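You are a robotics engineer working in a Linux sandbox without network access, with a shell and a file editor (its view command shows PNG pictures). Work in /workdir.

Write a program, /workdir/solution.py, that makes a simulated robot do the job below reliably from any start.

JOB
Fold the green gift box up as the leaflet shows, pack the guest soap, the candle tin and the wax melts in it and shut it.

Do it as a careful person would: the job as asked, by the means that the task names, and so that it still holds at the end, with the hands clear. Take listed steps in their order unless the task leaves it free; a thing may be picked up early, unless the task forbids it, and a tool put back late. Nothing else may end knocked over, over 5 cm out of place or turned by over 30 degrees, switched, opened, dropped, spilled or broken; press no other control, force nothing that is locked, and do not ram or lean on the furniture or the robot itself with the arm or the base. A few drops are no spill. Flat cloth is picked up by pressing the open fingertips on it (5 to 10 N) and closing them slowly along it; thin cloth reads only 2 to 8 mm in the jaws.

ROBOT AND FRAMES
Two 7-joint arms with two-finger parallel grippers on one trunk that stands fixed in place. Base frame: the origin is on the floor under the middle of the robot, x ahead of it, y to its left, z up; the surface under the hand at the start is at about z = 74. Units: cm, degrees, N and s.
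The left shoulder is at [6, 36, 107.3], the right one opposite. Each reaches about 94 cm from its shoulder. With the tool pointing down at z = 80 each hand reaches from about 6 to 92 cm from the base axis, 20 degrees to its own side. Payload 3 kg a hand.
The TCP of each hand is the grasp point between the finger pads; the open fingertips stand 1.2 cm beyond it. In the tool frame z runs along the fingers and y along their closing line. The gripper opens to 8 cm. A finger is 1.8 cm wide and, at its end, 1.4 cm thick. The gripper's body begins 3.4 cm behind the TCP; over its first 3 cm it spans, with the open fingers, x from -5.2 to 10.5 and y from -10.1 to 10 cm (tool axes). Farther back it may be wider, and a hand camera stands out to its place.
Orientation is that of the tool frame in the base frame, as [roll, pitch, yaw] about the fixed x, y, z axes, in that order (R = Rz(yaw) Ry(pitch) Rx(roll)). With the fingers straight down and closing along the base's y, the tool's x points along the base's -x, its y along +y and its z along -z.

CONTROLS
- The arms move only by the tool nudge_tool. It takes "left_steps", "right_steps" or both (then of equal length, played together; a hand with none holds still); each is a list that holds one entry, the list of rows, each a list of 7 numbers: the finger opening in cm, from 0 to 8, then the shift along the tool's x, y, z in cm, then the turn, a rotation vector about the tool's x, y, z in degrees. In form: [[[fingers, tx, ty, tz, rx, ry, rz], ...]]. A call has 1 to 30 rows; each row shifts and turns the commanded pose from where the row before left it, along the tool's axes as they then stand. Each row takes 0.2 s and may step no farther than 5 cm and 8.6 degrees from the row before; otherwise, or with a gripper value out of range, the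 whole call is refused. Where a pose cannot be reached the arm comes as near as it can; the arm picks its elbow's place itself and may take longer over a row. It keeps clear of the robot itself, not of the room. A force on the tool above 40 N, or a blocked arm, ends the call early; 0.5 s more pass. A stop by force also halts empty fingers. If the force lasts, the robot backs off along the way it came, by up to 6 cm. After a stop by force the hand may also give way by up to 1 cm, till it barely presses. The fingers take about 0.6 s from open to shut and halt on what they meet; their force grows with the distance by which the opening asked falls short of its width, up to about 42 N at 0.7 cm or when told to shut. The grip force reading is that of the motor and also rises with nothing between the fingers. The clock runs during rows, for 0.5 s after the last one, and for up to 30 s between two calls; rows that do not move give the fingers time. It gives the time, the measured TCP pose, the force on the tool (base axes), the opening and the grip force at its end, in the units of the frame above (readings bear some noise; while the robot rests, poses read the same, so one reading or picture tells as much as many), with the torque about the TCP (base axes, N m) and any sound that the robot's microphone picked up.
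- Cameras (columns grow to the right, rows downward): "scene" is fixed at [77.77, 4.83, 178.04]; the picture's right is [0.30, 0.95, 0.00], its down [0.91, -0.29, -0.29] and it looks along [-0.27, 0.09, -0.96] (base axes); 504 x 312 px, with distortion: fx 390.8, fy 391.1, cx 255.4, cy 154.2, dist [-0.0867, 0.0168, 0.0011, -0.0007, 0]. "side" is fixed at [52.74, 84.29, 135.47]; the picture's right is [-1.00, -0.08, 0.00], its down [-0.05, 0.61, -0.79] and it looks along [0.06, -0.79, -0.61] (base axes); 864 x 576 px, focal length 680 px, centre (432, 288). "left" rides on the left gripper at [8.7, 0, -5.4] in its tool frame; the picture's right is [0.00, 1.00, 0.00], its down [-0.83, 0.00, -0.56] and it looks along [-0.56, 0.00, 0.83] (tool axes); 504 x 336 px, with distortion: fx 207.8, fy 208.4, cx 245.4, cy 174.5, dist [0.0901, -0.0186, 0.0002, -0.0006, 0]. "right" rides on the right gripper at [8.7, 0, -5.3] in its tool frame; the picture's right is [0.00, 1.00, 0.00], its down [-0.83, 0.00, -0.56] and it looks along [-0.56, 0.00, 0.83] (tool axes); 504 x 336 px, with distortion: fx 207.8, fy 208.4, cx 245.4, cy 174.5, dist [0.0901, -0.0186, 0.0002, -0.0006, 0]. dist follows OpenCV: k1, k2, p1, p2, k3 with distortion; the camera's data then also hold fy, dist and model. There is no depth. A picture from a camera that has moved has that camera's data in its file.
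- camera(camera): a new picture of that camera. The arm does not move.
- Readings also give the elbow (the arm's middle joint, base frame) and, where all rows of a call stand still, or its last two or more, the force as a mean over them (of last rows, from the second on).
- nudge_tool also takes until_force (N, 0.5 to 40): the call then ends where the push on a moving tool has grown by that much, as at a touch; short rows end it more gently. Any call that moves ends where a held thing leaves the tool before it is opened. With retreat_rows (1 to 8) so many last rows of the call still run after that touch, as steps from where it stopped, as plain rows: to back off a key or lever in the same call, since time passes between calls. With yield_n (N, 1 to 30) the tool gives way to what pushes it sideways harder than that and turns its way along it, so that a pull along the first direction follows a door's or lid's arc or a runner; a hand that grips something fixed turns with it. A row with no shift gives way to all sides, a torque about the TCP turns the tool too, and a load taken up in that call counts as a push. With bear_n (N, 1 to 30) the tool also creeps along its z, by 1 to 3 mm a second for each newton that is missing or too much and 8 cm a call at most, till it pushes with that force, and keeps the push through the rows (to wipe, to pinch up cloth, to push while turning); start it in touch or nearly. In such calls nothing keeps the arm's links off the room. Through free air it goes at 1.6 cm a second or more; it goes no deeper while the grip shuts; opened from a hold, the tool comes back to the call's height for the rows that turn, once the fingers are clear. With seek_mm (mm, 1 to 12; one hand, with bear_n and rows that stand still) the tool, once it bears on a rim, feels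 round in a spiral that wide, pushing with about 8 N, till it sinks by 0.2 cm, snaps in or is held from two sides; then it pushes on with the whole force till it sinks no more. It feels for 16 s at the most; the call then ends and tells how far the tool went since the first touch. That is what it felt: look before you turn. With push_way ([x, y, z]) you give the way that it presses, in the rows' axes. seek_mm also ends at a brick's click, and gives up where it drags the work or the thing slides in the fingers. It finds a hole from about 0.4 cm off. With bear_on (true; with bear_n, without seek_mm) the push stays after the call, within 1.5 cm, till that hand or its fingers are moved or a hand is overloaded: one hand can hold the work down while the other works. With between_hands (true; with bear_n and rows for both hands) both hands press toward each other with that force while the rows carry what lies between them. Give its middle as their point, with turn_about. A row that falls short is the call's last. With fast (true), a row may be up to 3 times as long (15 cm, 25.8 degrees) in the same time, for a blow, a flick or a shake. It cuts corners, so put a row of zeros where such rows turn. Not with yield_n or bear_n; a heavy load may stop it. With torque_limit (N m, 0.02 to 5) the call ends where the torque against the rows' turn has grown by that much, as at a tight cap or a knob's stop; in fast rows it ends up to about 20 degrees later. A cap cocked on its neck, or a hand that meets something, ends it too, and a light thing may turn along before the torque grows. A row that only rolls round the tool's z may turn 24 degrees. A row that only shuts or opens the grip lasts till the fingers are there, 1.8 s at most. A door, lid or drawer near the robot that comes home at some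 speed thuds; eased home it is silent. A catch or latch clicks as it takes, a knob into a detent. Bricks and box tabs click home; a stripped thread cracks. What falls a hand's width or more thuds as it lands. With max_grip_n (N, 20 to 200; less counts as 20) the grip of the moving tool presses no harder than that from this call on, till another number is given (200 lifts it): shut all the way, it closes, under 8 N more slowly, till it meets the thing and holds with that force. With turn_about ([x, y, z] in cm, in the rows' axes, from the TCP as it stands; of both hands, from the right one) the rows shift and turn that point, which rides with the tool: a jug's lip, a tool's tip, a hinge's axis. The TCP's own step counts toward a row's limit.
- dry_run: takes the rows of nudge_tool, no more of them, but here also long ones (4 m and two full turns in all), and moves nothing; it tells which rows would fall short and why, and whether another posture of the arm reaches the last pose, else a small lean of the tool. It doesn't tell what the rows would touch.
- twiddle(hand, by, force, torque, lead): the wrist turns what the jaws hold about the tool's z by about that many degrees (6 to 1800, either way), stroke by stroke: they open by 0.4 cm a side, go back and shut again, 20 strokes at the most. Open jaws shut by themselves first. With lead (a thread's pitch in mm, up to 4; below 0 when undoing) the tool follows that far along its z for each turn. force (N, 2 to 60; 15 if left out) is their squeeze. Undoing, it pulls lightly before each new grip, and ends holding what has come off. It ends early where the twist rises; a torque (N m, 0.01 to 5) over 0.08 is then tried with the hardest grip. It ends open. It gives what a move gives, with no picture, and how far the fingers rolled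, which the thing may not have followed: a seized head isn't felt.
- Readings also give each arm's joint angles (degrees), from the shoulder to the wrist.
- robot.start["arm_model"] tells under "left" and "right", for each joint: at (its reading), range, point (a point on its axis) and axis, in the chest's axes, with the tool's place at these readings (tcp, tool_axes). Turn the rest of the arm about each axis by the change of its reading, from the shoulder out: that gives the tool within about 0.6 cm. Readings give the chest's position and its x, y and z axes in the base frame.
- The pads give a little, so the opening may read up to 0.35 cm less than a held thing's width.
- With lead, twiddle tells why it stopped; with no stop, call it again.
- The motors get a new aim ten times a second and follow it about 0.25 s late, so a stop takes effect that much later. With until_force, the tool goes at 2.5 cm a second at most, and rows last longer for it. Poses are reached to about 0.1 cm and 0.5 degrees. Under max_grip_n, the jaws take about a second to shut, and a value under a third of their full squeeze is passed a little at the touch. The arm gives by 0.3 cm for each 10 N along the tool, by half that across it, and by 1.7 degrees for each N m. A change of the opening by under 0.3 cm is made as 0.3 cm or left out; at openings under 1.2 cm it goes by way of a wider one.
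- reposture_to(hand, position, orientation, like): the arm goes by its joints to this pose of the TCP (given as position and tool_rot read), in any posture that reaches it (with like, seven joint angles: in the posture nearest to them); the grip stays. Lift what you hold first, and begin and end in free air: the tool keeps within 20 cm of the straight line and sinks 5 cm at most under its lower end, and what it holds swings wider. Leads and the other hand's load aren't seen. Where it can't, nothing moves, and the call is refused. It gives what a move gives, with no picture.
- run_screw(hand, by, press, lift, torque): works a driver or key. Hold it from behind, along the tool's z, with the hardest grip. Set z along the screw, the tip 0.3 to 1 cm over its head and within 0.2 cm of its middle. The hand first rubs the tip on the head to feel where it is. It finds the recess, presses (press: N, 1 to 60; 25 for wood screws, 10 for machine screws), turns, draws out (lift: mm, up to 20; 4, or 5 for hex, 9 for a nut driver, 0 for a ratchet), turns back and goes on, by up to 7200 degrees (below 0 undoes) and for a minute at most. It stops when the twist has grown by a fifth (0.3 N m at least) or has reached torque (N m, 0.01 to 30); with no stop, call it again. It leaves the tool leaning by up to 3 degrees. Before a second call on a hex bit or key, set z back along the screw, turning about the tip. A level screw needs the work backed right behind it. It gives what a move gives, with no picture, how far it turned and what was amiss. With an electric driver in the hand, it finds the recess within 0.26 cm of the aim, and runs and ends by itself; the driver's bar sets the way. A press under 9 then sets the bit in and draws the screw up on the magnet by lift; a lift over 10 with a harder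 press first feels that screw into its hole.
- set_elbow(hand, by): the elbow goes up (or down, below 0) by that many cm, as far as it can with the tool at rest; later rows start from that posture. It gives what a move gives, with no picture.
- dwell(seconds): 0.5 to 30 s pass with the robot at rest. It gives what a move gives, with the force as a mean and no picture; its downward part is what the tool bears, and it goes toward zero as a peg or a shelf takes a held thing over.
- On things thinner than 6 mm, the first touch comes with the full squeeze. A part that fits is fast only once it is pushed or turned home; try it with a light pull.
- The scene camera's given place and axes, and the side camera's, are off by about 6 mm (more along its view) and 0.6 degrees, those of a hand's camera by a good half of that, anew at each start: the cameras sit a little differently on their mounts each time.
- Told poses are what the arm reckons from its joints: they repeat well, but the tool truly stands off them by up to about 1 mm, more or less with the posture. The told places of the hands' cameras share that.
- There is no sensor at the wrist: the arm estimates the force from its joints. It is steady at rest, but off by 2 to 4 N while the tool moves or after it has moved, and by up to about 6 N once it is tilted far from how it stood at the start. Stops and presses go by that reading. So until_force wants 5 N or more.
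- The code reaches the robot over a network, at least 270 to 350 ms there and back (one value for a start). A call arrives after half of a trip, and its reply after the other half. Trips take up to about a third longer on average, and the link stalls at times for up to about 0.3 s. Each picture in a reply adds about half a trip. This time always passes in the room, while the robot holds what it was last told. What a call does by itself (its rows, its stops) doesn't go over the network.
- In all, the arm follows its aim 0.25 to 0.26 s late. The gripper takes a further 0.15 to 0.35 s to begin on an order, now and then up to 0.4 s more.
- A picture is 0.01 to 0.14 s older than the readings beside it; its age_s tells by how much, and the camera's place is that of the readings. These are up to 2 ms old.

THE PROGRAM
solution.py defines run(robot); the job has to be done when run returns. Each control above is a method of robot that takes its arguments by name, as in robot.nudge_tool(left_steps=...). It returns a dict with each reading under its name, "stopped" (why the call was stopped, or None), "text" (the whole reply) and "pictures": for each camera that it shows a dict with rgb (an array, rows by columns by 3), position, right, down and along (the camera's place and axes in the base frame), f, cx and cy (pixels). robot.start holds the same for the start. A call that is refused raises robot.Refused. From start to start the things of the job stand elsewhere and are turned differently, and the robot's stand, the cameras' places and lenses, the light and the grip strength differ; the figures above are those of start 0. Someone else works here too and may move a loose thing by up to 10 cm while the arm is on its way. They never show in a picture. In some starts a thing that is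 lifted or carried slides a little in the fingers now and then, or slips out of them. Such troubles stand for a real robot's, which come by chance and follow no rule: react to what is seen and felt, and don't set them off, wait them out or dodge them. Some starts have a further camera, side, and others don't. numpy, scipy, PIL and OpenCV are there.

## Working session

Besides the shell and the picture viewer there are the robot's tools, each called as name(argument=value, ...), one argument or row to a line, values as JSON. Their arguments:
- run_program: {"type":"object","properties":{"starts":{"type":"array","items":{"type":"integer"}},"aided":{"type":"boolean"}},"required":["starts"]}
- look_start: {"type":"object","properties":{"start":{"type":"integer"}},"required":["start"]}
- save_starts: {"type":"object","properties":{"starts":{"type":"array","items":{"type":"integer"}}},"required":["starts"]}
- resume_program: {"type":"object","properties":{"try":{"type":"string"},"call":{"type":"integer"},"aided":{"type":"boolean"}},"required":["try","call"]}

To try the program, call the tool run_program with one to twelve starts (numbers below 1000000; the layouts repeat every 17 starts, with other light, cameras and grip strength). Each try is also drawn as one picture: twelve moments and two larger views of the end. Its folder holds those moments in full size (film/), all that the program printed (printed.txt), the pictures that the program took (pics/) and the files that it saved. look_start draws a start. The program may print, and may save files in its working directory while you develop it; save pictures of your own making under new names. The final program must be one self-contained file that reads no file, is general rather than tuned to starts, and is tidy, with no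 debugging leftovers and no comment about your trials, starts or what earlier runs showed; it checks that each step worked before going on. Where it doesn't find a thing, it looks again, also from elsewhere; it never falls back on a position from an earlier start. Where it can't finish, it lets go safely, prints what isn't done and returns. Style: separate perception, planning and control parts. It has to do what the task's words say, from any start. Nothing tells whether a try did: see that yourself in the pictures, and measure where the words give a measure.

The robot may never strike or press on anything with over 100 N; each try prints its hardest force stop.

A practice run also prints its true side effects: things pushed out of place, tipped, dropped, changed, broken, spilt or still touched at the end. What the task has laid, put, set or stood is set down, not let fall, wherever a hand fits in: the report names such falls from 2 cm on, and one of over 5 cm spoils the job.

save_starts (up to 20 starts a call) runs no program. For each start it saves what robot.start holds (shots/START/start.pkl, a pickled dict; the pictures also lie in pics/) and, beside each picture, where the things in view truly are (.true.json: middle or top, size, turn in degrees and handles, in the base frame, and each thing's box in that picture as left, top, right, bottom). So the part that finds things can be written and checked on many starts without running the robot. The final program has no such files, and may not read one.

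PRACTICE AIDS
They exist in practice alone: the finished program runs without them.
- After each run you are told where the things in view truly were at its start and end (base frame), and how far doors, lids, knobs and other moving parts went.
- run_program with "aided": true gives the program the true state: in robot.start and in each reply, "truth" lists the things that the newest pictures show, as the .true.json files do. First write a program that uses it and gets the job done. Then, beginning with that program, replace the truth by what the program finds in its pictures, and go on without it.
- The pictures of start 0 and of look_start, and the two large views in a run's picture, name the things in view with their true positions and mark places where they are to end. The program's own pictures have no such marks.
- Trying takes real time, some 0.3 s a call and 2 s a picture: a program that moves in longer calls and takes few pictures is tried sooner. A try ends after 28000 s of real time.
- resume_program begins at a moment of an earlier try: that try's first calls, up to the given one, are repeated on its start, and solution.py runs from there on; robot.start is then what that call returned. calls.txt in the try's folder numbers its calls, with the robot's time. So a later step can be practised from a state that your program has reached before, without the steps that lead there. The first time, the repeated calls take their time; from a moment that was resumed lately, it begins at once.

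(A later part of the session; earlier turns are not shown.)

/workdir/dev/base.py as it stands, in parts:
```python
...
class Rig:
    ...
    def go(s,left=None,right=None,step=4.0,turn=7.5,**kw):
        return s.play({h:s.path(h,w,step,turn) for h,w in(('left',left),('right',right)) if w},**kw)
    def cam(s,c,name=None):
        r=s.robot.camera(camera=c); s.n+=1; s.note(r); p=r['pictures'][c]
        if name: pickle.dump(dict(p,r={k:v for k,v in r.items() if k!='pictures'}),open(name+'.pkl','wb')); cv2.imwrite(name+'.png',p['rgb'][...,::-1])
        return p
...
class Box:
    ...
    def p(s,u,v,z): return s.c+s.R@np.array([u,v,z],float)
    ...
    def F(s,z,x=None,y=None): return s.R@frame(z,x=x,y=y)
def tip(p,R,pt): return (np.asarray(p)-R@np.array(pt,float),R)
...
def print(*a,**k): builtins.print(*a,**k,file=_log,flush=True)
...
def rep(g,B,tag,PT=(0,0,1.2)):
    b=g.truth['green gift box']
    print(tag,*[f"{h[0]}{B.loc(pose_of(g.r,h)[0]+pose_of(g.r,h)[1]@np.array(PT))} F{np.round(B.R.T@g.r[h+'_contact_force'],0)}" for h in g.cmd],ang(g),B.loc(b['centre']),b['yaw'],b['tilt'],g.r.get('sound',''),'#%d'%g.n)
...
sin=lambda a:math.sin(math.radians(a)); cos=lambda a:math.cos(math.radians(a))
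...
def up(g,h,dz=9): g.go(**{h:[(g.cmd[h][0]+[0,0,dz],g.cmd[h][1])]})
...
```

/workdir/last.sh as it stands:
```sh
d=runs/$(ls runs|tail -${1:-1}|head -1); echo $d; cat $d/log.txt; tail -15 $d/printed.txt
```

resume_program(
  try="038_start6",
  call=131,
  aided=true,
)

```text
start 6: the program ran to its end; ended at 295 s after 13 calls; force stops 0; side effects: none; picture: runs/040_start6/film.png
truly, at the start (base frame, cm): green gift box middle [58.0, -5.0, 74.1], turned -2.0 degrees; guest soap middle [44.0, -22.3, 75.1], turned -26.0 degrees; green gift box inside top [58.0, -4.8, 74.3], turned -2.0 degrees; candle tin middle [64.4, -35.8, 75.1], turned -15.0 degrees; wax melts middle [46.7, -32.6, 75.0], turned 111.0 degrees; green gift box back wall middle [58.5, 6.2, 74.1], turned to -0.0 degrees (shut 90.0, open 0.0); green gift box right back ear middle [69.1, 5.7, 74.1], turned to 0.0 degrees (shut 90.0, open 0.0); green gift box right side middle [68.7, -5.4, 74.1], turned to -0.0 degrees (shut 90.0, open 0.0); green gift box lid middle [58.9, 16.8, 74.1], turned to 0.0 degrees (shut 90.0, open 0.0); green gift box left back ear middle [47.8, 6.6, 74.1], turned to 0.0 degrees (shut 90.0, open 0.0); green gift box right lid wing middle [68.6, 16.7, 74.1], turned to 0.0 degrees (shut 90.0, open 0.0); green gift box left side middle [47.4, -4.5, 74.1], turned to -0.0 degrees (shut 90.0, open 0.0); green gift box left lid wing middle [49.3, 17.6, 74.1], turned to 0.0 degrees (shut 90.0, open 0.0); green gift box front wall middle [57.5, -16.2, 74.1], turned to -0.0 degrees (shut 90.0, open 0.0); gift box leaflet middle [89.5, 11.9, 87.3], turned -103.0 degrees; green gift box right front ear middle [68.2, -16.7, 74.1], turned to -0.0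 degrees (shut 90.0, open 0.0)
truly, at the end (base frame, cm): green gift box middle [50.2, 3.5, 74.2], turned 19.0 degrees; guest soap middle [43.9, -22.3, 75.1], turned -25.0 degrees; green gift box inside top [50.2, 3.6, 74.3], turned 19.0 degrees; candle tin middle [64.4, -35.8, 75.1], turned -15.0 degrees; wax melts middle [46.7, -32.6, 75.0], turned 111.0 degrees; green gift box wall top middle [54.1, -7.6, 78.4], turned to 39.6 degrees (shut 90.0, open 0.0); green gift box inner wall middle [53.3, -5.4, 79.6], turned to 67.9 degrees (shut 90.0, open 0.0); green gift box front wall middle [53.6, -6.2, 76.1], turned to 51.9 degrees (shut 90.0, open 0.0); green gift box right front ear middle [58.3, -2.7, 77.0], turned to 86.9 degrees (shut 90.0, open 0.0); green gift box left front ear middle [47.8, -6.3, 76.9], turned to 88.1 degrees (shut 90.0, open 0.0); green gift box lid middle [43.1, 24.1, 74.1], turned to 0.0 degrees (shut 90.0, open 0.0); green gift box lid flap middle [39.8, 33.7, 74.2], turned to 0.0 degrees (shut 90.0, open 0.0); green gift box right lid wing middle [52.1, 27.6, 74.2], turned to 0.2 degrees (shut 90.0, open 0.0); green gift box left lid wing middle [33.9, 21.3, 74.2], turned to 0.1 degrees (shut 90.0, open 0.0); green gift box back wall middle [46.6, 14.0, 74.1], turned to -0.0 degrees (shut 90.0, open 0.0); green gift box left back ear middle [42.0, 10.0, 76.9], turned to 79.0 degrees (shut 90.0, open 0.0)
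truly, parts that move: green gift box back wall turns from 90 (shut) to 0 (open) degrees: -0 at the start, -0 to -0 on the way, -0 at the end; green gift box right back ear turns from 90 (shut) to 0 (open) degrees: 0 at the start, 0 to 85.9 on the way, 83.5 at the end; green gift box right side turns from 90 (shut) to 0 (open) degrees: -0 at the start, -0 to 89.1 on the way, 83 at the end; green gift box lid turns from 90 (shut) to 0 (open) degrees: 0 at the start, 0 to 0 on the way, 0 at the end; green gift box left back ear turns from 90 (shut) to 0 (open) degrees: 0 at the start, 0 to 81.6 on the way, 79 at the end; green gift box right lid wing turns from 90 (shut) to 0 (open) degrees: 0 at the start, 0 to 0.2 on the way, 0.2 at the end; green gift box left side turns from 90 (shut) to 0 (open) degrees: -0 at the start, -0 to 90.9 on the way, 84.2 at the end; green gift box left lid wing turns from 90 (shut) to 0 (open) degrees: 0 at the start, 0 to 0.1 on the way, 0.1 at the end
```

```bash
cd /workdir; sh last.sh | sed 's/LBE=81 //;s/RBE=86 //'
```

```text
runs/040_start6
loose l[0.14 8.71 5.01] F[ 2. -1. 14.] r[-0.05 -8.29  1.67] F[0. 4. 1.] FW=90 IW=116 LFE=90 LS=90 RBE=85 RFE=90 RS=88 WT=60 [-0.13 -0.06  0.1 ] 19.0 0  #1
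      1.12 1.2
(1, 0) l[0.13 8.72 5.01] F[ 1. -1. 14.] r[-0.02 -8.37  1.01] F[1. 3. 3.] FW=90 IW=118 LBE=80 LFE=90 LS=90 RBE=85 RFE=90 RS=88 WT=60 [-0.13 -0.06  0.1 ] 19.0 0  #2
      1.09 1.2
(0.9, 10) l[0.13 8.71 5.  ] F[ 2. -0. 15.] r[ 0.01 -8.33  0.98] F[-1.  1. 10.] FW=90 IW=114 LBE=80 LFE=90 LS=90 RBE=85 RFE=90 RS=89 WT=63 [-0.13 -0.06  0.1 ] 19.0 0  #3
      1.09 0.2
(0.8, 18) l[0.12 8.71 5.  ] F[ 2. -1. 15.] r[ 0.05 -8.32  0.91] F[-4.  1. 17.] FW=90 IW=108 LBE=80 LFE=90 LS=90 RBE=85 RFE=90 RS=89 WT=70 [-0.13 -0.06  0.1 ] 19.0 0  #4
      1.09 0.4
(0.7, 25) l[0.12 8.71 5.  ] F[ 2. -0. 15.] r[ 0.05 -8.32  0.91] F[-5.  0. 23.] FW=90 IW=108 LBE=80 LFE=90 LS=90 RBE=85 RFE=90 RS=89 WT=70 [-0.13 -0.06  0.1 ] 19.0 0  #5
      1.09 0.4
(0.6, 30) l[0.12 8.71 5.  ] F[ 2. -0. 15.] r[ 0.07 -8.31  0.91] F[-7. -0. 28.] FW=90 IW=108 LBE=80 LFE=90 LS=90 RBE=85 RFE=90 RS=89 WT=70 [-0.13 -0.06  0.1 ] 19.0 0  #6
      1.09 1.4
shut l[0.11 8.71 5.  ] F[ 2. -0. 15.] r[ 0.08 -8.35  0.91] F[-7. -1. 28.] FW=90 IW=109 LBE=80 LFE=90 LS=90 RBE=85 RFE=90 RS=89 WT=70 [-0.13 -0.06  0.1 ] 19.0 0  #7
clock: 286.8
left_position: [47.48, 12.21, 80.17]
left_tool_rot: [179.6, 12.0, 109.0]
left_contact_force: [2.4, 0.4, 14.7]
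left_mean force: [2.42, 0.39, 14.73]
left_still pressing with: 15
left_torque: [0.05, 0.09, 0.15]
left_grip_width: 6.88
left_grip_force: 0.1
left_joint angles: [0.5, 22.0, 25.0, 145.9, -4.7, 5.6, -43.1]
left_elbow: [24.71, 32.3, 133.79]
right_position: [53.08, -4.17, 76.11]
right_tool_rot: [-179.8, 0.6, -161.1]
right_contact_force: [-6.4, -3.0, 27.5]
right_mean force: [-5.98, -2.72, 28.08]
right_torque: [-0.12, -0.43, 0.14]
right_grip_width: 1.02
right_grip_force: 28.4
right_joint angles: [43.1, 35.3, -8.0, 121.1, 10.6, 23.8, 7.9]
right_elbow: [25.0, -19.79, 128.4]
right joints allow a turn about the tool's z of: [140.0, -260.0]
chest position: [-0.11, 0.02, 107.3]
chest axes: [[1.0, 0.0, 0.0008], [0.0, 1.0, 0.0], [-0.0008, 0.0, 1.0]]
stops so far: 1, the hardest at 
open l[0.12 8.7  4.98] F[ 1. -1. 15.] r[-0.07 -8.3   1.32] F[0. 2. 1.] FW=88 IW=100 LBE=80 LFE=90 LS=90 RBE=85 RFE=90 RS=89 WT=58 [-0.13 -0.06  0.1 ] 19.0 0  #8
open l[-0.11 24.75 18.25] F[-2.  0.  0.] r[ -0.02 -20.07  11.99] F[-1.  1.  0.] FW=52 IW=68 LBE=79 LFE=88 LS=84? RBE=84? RFE=87 RS=83? WT=40 [-0.16 -0.16  0.2 ] 19.0 0  #11
```

```bash
cd /workdir; cat > dev/e4.py <<'E'
def run(robot):
    g=Rig(robot); B=Box(g); h='right'
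    def P(v,z,L,G,pt,u=0):
        R=B.F([0,sin(L),-cos(L)],x=[-1,0,0]); return tip(B.p(u,v,z),R,pt)+(G,)
    def Q(z,G,V=0): return P(-8.32,z-V*.03,0,G,[0,0,1.2])
    g.go(right=[Q(1.7,1.4)]*3+[Q(1.1,1.4)]); g.go(right=[Q(1.1,0)]*5,max_grip_n=20); rep(g,B,'loose'); print('     ',g.r['right_grip_width'],g.r['right_grip_force'])
    for z,V in ((.9,10),(.8,18),(.7,25),(.6,30)):
        r=g.go(right=[Q(z,0,V)],step=.15); rep(g,B,(z,V)); print('     ',g.r['right_grip_width'],g.r['right_grip_force'])
        if r['stopped']: break
    g.go(right=[g.cmd[h]+(1.6,)]*4); rep(g,B,'loosen')
    g.go(right=[Q(1.3,4)]*3); rep(g,B,'open'); g.go(right=[Q(9,4),P(-20,12,0,4,[0,0,1.2])]); up(g,'left',5); g.go(left=[(B.p(0,25,20),g.cmd['left'][1])]);rep(g,B,'open'); g.cam('side','s2'); g.cam('right','r2')
E
cat dev/base.py dev/e4.py > solution.py
```

```text
(no output)
```

resume_program(
  try="038_start6",
  call=131,
  aided=true,
)

```text
start 6: the program ran to its end; ended at 296 s after 13 calls; force stops 0; side effects: none; picture: runs/041_start6/film.png
truly, at the start (base frame, cm): green gift box middle [58.0, -5.0, 74.1], turned -2.0 degrees; guest soap middle [44.0, -22.3, 75.1], turned -26.0 degrees; green gift box inside top [58.0, -4.8, 74.3], turned -2.0 degrees; candle tin middle [64.4, -35.8, 75.1], turned -15.0 degrees; wax melts middle [46.7, -32.6, 75.0], turned 111.0 degrees; green gift box back wall middle [58.5, 6.2, 74.1], turned to -0.0 degrees (shut 90.0, open 0.0); green gift box right back ear middle [69.1, 5.7, 74.1], turned to 0.0 degrees (shut 90.0, open 0.0); green gift box right side middle [68.7, -5.4, 74.1], turned to -0.0 degrees (shut 90.0, open 0.0); green gift box lid middle [58.9, 16.8, 74.1], turned to 0.0 degrees (shut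 90.0, open 0.0); green gift box left back ear middle [47.8, 6.6, 74.1], turned to 0.0 degrees (shut 90.0, open 0.0); green gift box right lid wing middle [68.6, 16.7, 74.1], turned to 0.0 degrees (shut 90.0, open 0.0); green gift box left side middle [47.4, -4.5, 74.1], turned to -0.0 degrees (shut 90.0, open 0.0); green gift box left lid wing middle [49.3, 17.6, 74.1], turned to 0.0 degrees (shut 90.0, open 0.0); green gift box front wall middle [57.5, -16.2, 74.1], turned to -0.0 degrees (shut 90.0, open 0.0); gift box leaflet middle [89.5, 11.9, 87.3], turned -103.0 degrees; green gift box right front ear middle [68.2, -16.7, 74.1], turned to -0.0 degrees (shut 90.0, open 0.0)
truly, at the end (base frame, cm): green gift box middle [50.3, 3.5, 74.2], turned 19.0 degrees; guest soap middle [43.9, -22.3, 75.1], turned -25.0 degrees; green gift box inside top [50.2, 3.6, 74.3], turned 19.0 degrees; candle tin middle [64.4, -35.8, 75.1], turned -15.0 degrees; wax melts middle [46.7, -32.6, 75.0], turned 111.0 degrees; green gift box wall top middle [54.2, -7.6, 78.4], turned to 34.9 degrees (shut 90.0, open 0.0); green gift box inner wall middle [53.5, -5.5, 79.7], turned to 70.0 degrees (shut 90.0, open 0.0); green gift box front wall middle [53.7, -6.2, 76.1], turned to 52.0 degrees (shut 90.0, open 0.0); green gift box left front ear middle [47.9, -6.3, 76.9], turned to 88.1 degrees (shut 90.0, open 0.0); green gift box right front ear middle [58.3, -2.7, 77.0], turned to 86.9 degrees (shut 90.0, open 0.0); green gift box lid middle [43.0, 24.1, 74.2], turned to -0.0 degrees (shut 90.0, open 0.0); green gift box lid flap middle [39.7, 33.7, 74.1], turned to 0.0 degrees (shut 90.0, open 0.0); green gift box right lid wing middle [52.0, 27.6, 74.2], turned to 0.2 degrees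 (shut 90.0, open 0.0); green gift box left lid wing middle [33.8, 21.2, 74.2], turned to 0.1 degrees (shut 90.0, open 0.0); green gift box back wall middle [46.6, 14.0, 74.2], turned to 0.0 degrees (shut 90.0, open 0.0); green gift box left back ear middle [42.0, 10.0, 76.9], turned to 77.8 degrees (shut 90.0, open 0.0)
truly, parts that move: green gift box back wall turns from 90 (shut) to 0 (open) degrees: -0 at the start, -0 to -0 on the way, 0 at the end; green gift box right back ear turns from 90 (shut) to 0 (open) degrees: 0 at the start, 0 to 85.9 on the way, 83.3 at the end; green gift box right side turns from 90 (shut) to 0 (open) degrees: -0 at the start, -0 to 89.2 on the way, 83 at the end; green gift box lid turns from 90 (shut) to 0 (open) degrees: 0 at the start, 0 to 0 on the way, -0 at the end; green gift box left back ear turns from 90 (shut) to 0 (open) degrees: 0 at the start, 0 to 81.6 on the way, 77.8 at the end; green gift box right lid wing turns from 90 (shut) to 0 (open) degrees: 0 at the start, 0 to 0.2 on the way, 0.2 at the end; green gift box left side turns from 90 (shut) to 0 (open) degrees: -0 at the start, -0 to 91 on the way, 84.2 at the end; green gift box left lid wing turns from 90 (shut) to 0 (open) degrees: 0 at the start, 0 to 0.1 on the way, 0.1 at the end
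```

```bash
cd /workdir; sh last.sh | sed 's/LBE=81 //;s/RBE=86 //'
```

```text
runs/041_start6
loose l[0.14 8.71 5.03] F[ 2. -1. 14.] r[-0.07 -8.34  1.06] F[-2.  3.  2.] FW=90 IW=118 LFE=90 LS=90 RFE=90 RS=88 WT=61 [-0.09  0.03  0.1 ] 19.0 0  #2
      0.9 21.7
(0.9, 10) l[0.15 8.72 5.03] F[ 2. -1. 14.] r[-0.06 -8.35  1.06] F[-5.  1. 13.] FW=90 IW=118 LFE=90 LS=90 RFE=90 RS=88 WT=61 [0.  0.  0.1] 19.0 0  #3
      0.9 21.6
(0.8, 18) l[0.14 8.73 5.03] F[ 2. -0. 15.] r[-0.05 -8.33  1.06] F[-7.  0. 19.] FW=90 IW=118 LFE=90 LS=90 RFE=90 RS=88 WT=61 [0.  0.  0.1] 19.0 0  #4
      0.9 22.3
(0.7, 25) l[0.14 8.73 5.02] F[ 3. -0. 15.] r[-0.01 -8.34  1.01] F[-10.  -1.  26.] FW=90 IW=118 LFE=90 LS=90 RFE=90 RS=88 WT=62 [0.  0.  0.1] 19.0 0  #5
      0.9 22.6
(0.6, 30) l[0.14 8.73 5.02] F[ 3. -0. 15.] r[-0.01 -8.33  0.98] F[-13.  -1.  32.] FW=90 IW=118 LFE=90 LS=90 RFE=90 RS=88 WT=62 [0.  0.  0.1] 19.0 0  #6
      0.9 22.7
loosen l[0.13 8.71 5.01] F[ 1. -0. 15.] r[-0.01 -8.31  1.02] F[0. 3. 2.] FW=90 IW=114 LFE=90 LS=90 RFE=90 RS=88 WT=60 [-0.03 -0.09  0.1 ] 19.0 0  #7
open l[0.13 8.71 5.  ] F[ 2. -0. 15.] r[-0.09 -8.34  1.33] F[1. 2. 0.] FW=88 IW=106 LFE=90 LS=90 RBE=85 RFE=89 RS=88 WT=53 [-0.03 -0.09  0.1 ] 19.0 0  #8
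open l[-0.08 24.72 18.24] F[-0.  0. -1.] r[ -0.09 -20.12  12.03] F[-1.  1. -1.] FW=52 IW=70 LBE=78 LFE=88 LS=84? RBE=83? RFE=87 RS=83? WT=35 [-0.07 -0.19  0.2 ] 19.0 0  #11
```

```bash
cd /workdir; cat > dev/e4.py <<'E'
def run(robot):
    g=Rig(robot); B=Box(g); h='right'
    def P(v,z,L,G,pt,u=0):
        R=B.F([0,sin(L),-cos(L)],x=[-1,0,0]); return tip(B.p(u,v,z),R,pt)+(G,)
    def Q(z,G,V=0): return P(-8.83,z-V*.03,0,G,[0,-G/2,1.2],V*.012)
    def rp(t): rep(g,B,t); print('     ',g.r['right_grip_width'],g.r['right_grip_force'])
    g.go(right=[Q(2,4),Q(1.2,3.6)],step=.5); rp('')
    for z,V in ((.9,10),(.8,18),(.7,25)):
        r=g.go(right=[Q(z,3.6,V)],step=.15); rp((z,V))
    for G in (3,2.4,1.8,1.3,0):
        r=g.go(right=[Q(.8,G,8)]*2,step=.15); rp(G)
    g.go(right=[Q(.8,1.3,8)]*3); rp('loosen'); g.go(right=[Q(.7,1.3,25)],step=.15); rp('press')
    g.go(right=[Q(1.3,1.3),P(-8.3,1.3,0,4,[0,0,1.2])]); rep(g,B,'open'); g.go(right=[P(-8.3,9,0,4,[0,0,1.2]),P(-20,12,0,4,[0,0,1.2])]); up(g,'left',5); g.go(left=[(B.p(0,25,20),g.cmd['left'][1])]);rep(g,B,'open'); g.cam('side','s2'); g.cam('right','r2')
E
cat dev/base.py dev/e4.py > solution.py
```

```text
(no output)
```

resume_program(
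  try="038_start6",
  call=126,
  aided=true,
)

```text
start 6: the program ran to its end; ended at 295 s after 17 calls; force stops 1, the hardest at 40 N; side effects: gift set front is still touched; gift set inner is still touched; picture: runs/042_start6/film.png
truly, at the start (base frame, cm): green gift box middle [58.0, -5.0, 74.1], turned -2.0 degrees; guest soap middle [44.0, -22.3, 75.1], turned -26.0 degrees; green gift box inside top [58.0, -4.8, 74.3], turned -2.0 degrees; candle tin middle [64.4, -35.8, 75.1], turned -15.0 degrees; wax melts middle [46.7, -32.6, 75.0], turned 111.0 degrees; green gift box back wall middle [58.5, 6.2, 74.1], turned to -0.0 degrees (shut 90.0, open 0.0); green gift box right back ear middle [69.1, 5.7, 74.1], turned to 0.0 degrees (shut 90.0, open 0.0); green gift box right side middle [68.7, -5.4, 74.1], turned to -0.0 degrees (shut 90.0, open 0.0); green gift box lid middle [58.9, 16.8, 74.1], turned to 0.0 degrees (shut 90.0, open 0.0); green gift box left back ear middle [47.8, 6.6, 74.1], turned to 0.0 degrees (shut 90.0, open 0.0); green gift box right lid wing middle [68.6, 16.7, 74.1], turned to 0.0 degrees (shut 90.0, open 0.0); green gift box left side middle [47.4, -4.5, 74.1], turned to -0.0 degrees (shut 90.0, open 0.0); green gift box left lid wing middle [49.3, 17.6, 74.1], turned to 0.0 degrees (shut 90.0, open 0.0); green gift box front wall middle [57.5, -16.2, 74.1], turned to -0.0 degrees (shut 90.0, open 0.0); gift box leaflet middle [89.5, 11.9, 87.3], turned -103.0 degrees; green gift box right front ear middle [68.2, -16.7, 74.1], turned to -0.0 degrees (shut 90.0, open 0.0)
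truly, at the end (base frame, cm): green gift box middle [54.7, -9.2, 83.2], turned 19.0 degrees; guest soap middle [43.9, -22.3, 75.1], turned -25.0 degrees; green gift box inside top [54.6, -9.0, 83.3], turned 19.0 degrees; candle tin middle [64.4, -35.8, 75.1], turned -15.0 degrees; wax melts middle [46.7, -32.6, 75.0], turned 111.0 degrees; green gift box inner wall middle [56.6, -14.7, 88.1], turned to 78.2 degrees (shut 90.0, open 0.0); green gift box front wall middle [57.3, -16.9, 87.4], turned to 85.6 degrees (shut 90.0, open 0.0); green gift box wall top middle [57.1, -16.3, 90.0], turned to 60.1 degrees (shut 90.0, open 0.0); green gift box left front ear middle [52.2, -18.1, 87.4], turned to 89.2 degrees (shut 90.0, open 0.0); green gift box right front ear middle [62.2, -14.7, 87.4], turned to 89.2 degrees (shut 90.0, open 0.0); green gift box left side middle [46.7, -11.3, 85.7], turned to 88.3 degrees (shut 90.0, open 0.0); green gift box right side middle [62.3, -6.0, 85.7], turned to 88.3 degrees (shut 90.0, open 0.0); green gift box right back ear middle [56.9, 1.0, 84.0], turned to 85.0 degrees (shut 90.0, open 0.0); green gift box left back ear middle [46.6, -2.3, 84.0], turned to 81.1 degrees (shut 90.0, open 0.0); green gift box back wall middle [51.1, 1.2, 80.9], turned to -2.5 degrees (shut 90.0, open 0.0); green gift box lid flap middle [44.6, 20.3, 75.8], turned to 0.0 degrees (shut 90.0, open 0.0)
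truly, parts that move: green gift box back wall turns from 90 (shut) to 0 (open) degrees: -0 at the start, -2.5 to 1.4 on the way, -2.5 at the end; green gift box right back ear turns from 90 (shut) to 0 (open) degrees: 0 at the start, 0 to 87.7 on the way, 85 at the end; green gift box right side turns from 90 (shut) to 0 (open) degrees: -0 at the start, -0 to 89 on the way, 88.3 at the end; green gift box lid turns from 90 (shut) to 0 (open) degrees: 0 at the start, -0.6 to 0 on the way, -0.6 at the end; green gift box left back ear turns from 90 (shut) to 0 (open) degrees: 0 at the start, 0 to 83.7 on the way, 81.1 at the end; green gift box right lid wing turns from 90 (shut) to 0 (open) degrees: 0 at the start, 0 to 0.2 on the way, 0.2 at the end; green gift box left side turns from 90 (shut) to 0 (open) degrees: -0 at the start, -0 to 90.4 on the way, 88.3 at the end; green gift box left lid wing turns from 90 (shut) to 0 (open) degrees: 0 at the start, 0 to 0.1 on the way, 0.1 at the end
```

```bash
cd /workdir; sh last.sh | sed 's/LBE=81 //;s/RBE=86 //'
```

```text
runs/042_start6
 l[0.09 8.73 5.13] F[-1.  0. 15.] r[-0.05 -7.1   1.1 ] F[1. 4. 3.] FW=88 IW=86 LBE=82 LFE=89 LS=88 RFE=89 RS=86 WT=59 [0.  0.  0.1] 19.0 0  #1
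      3.65 1.2
(0.9, 10) l[0.09 8.72 5.13] F[ 0. -1. 14.] r[ 0.03 -7.19  0.99] F[-8.  2. 14.] FW=88 IW=86 LBE=82 LFE=89 LS=88 RFE=89 RS=87 WT=61 [0.  0.  0.1] 19.0 0  #2
      3.65 0.6
(0.8, 18) l[0.08 8.75 5.12] F[ 0. -1. 14.] r[ 0.06 -7.13  0.88] F[-10.   3.  20.] FW=88 IW=75 LFE=89 LS=88 RFE=90 RS=88 WT=72 [0.  0.  0.1] 19.0 0  #3
      3.62 1.2
(0.7, 25) l[0.12 8.76 5.06] F[ 1. -0. 15.] r[ 0.09 -7.12  0.79] F[-12.   3.  25.] FW=88 IW=64 LFE=89 LS=89 RFE=89 RS=88 WT=83 [0.  0.  0.1] 19.0 0  #4
      3.65 1.3
STOP stopped in row 3 (right hand): the force on the tool passed its limit at 40 N (the readings are from after the
3 l[0.17 8.78 5.1 ] F[ 1. -1.  4.] r[ 0.14 -7.37  0.76] F[-2.  2.  2.] FW=88 IW=71 LFE=90 LS=90 RFE=90 RS=89 WT=86 [0.03 0.09 0.1 ] 19.0 0  #5
      3.04 0.7
2.4 l[0.15 8.77 5.1 ] F[-0. -1.  3.] r[ 0.2  -7.4   0.74] F[-1.  5.  8.] FW=89 IW=76 LFE=90 LS=90 RFE=90 RS=89 WT=87 [0.07 0.19 0.1 ] 19.0 0  #6
      2.43 2.6
1.8 l[0.13 8.77 5.07] F[-0. -1.  2.] r[ 0.2  -7.76  0.79] F[-0.  5.  8.] FW=89 IW=83 LBE=79 LFE=90 LS=90 RFE=90 RS=89 WT=83 [ 0.09 -0.03  0.1 ] 19.0 0  #7
      2.11 15.9
1.3 l[0.14 8.77 5.05] F[-0. -1.  2.] r[ 0.22 -8.06  0.82] F[-1.  4.  8.] FW=89 IW=86 LBE=79 LFE=90 LS=90 RFE=90 RS=89 WT=81 [ 0.12 -0.25  0.2 ] 19.0 0  #8
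      1.98 30.5
0 l[0.15 8.77 5.05] F[-0. -1.  2.] r[ 0.25 -8.56  0.83] F[-1.  3.  9.] FW=89 IW=90 LBE=79 LFE=90 LS=90 RFE=90 RS=89 WT=78 [ 0.18 -0.7   0.2 ] 19.0 0  #9
      1.86 26.3
loosen l[0.16 8.77 5.07] F[-0. -1.  2.] r[ 0.3  -8.25  0.85] F[-0. -2. 10.] FW=89 IW=94 LBE=80 LFE=90 LS=89 RFE=90 RS=88 WT=76 [ 0.31 -0.32  0.1 ] 19.0 0  #10
      1.73 22.3
press l[0.14 8.77 5.11] F[ 0. -1.  3.] r[ 0.46 -8.19  0.87] F[-7. -3. 25.] FW=89 IW=95 LBE=80 LFE=90 LS=89 RFE=90 RS=88 WT=75 [ 0.35 -0.22  0.1 ] 19.0 0  #11
      1.66 20.3
open l[0.15 8.76 5.05] F[-0. -1.  2.] r[ 0.01 -8.27  1.26] F[0. 1. 0.] FW=86 IW=76 LFE=89 LS=88 RBE=85 RFE=89 RS=88 WT=64 [ 0.08 -1.3   0.2 ] 19.0 0  #12
open l[ 0.17 24.83 18.69] F[-1. -1.  1.] r[ -0.03 -20.    11.91] F[ 0.  2. -1.] BW=-2 FW=86 IW=78 LFE=89 LS=88 L=-1? RBE=85 RFE=89 RS=88 WT=60 [ -0.04 -13.63   9.2 ] 19.0 11  #15
```

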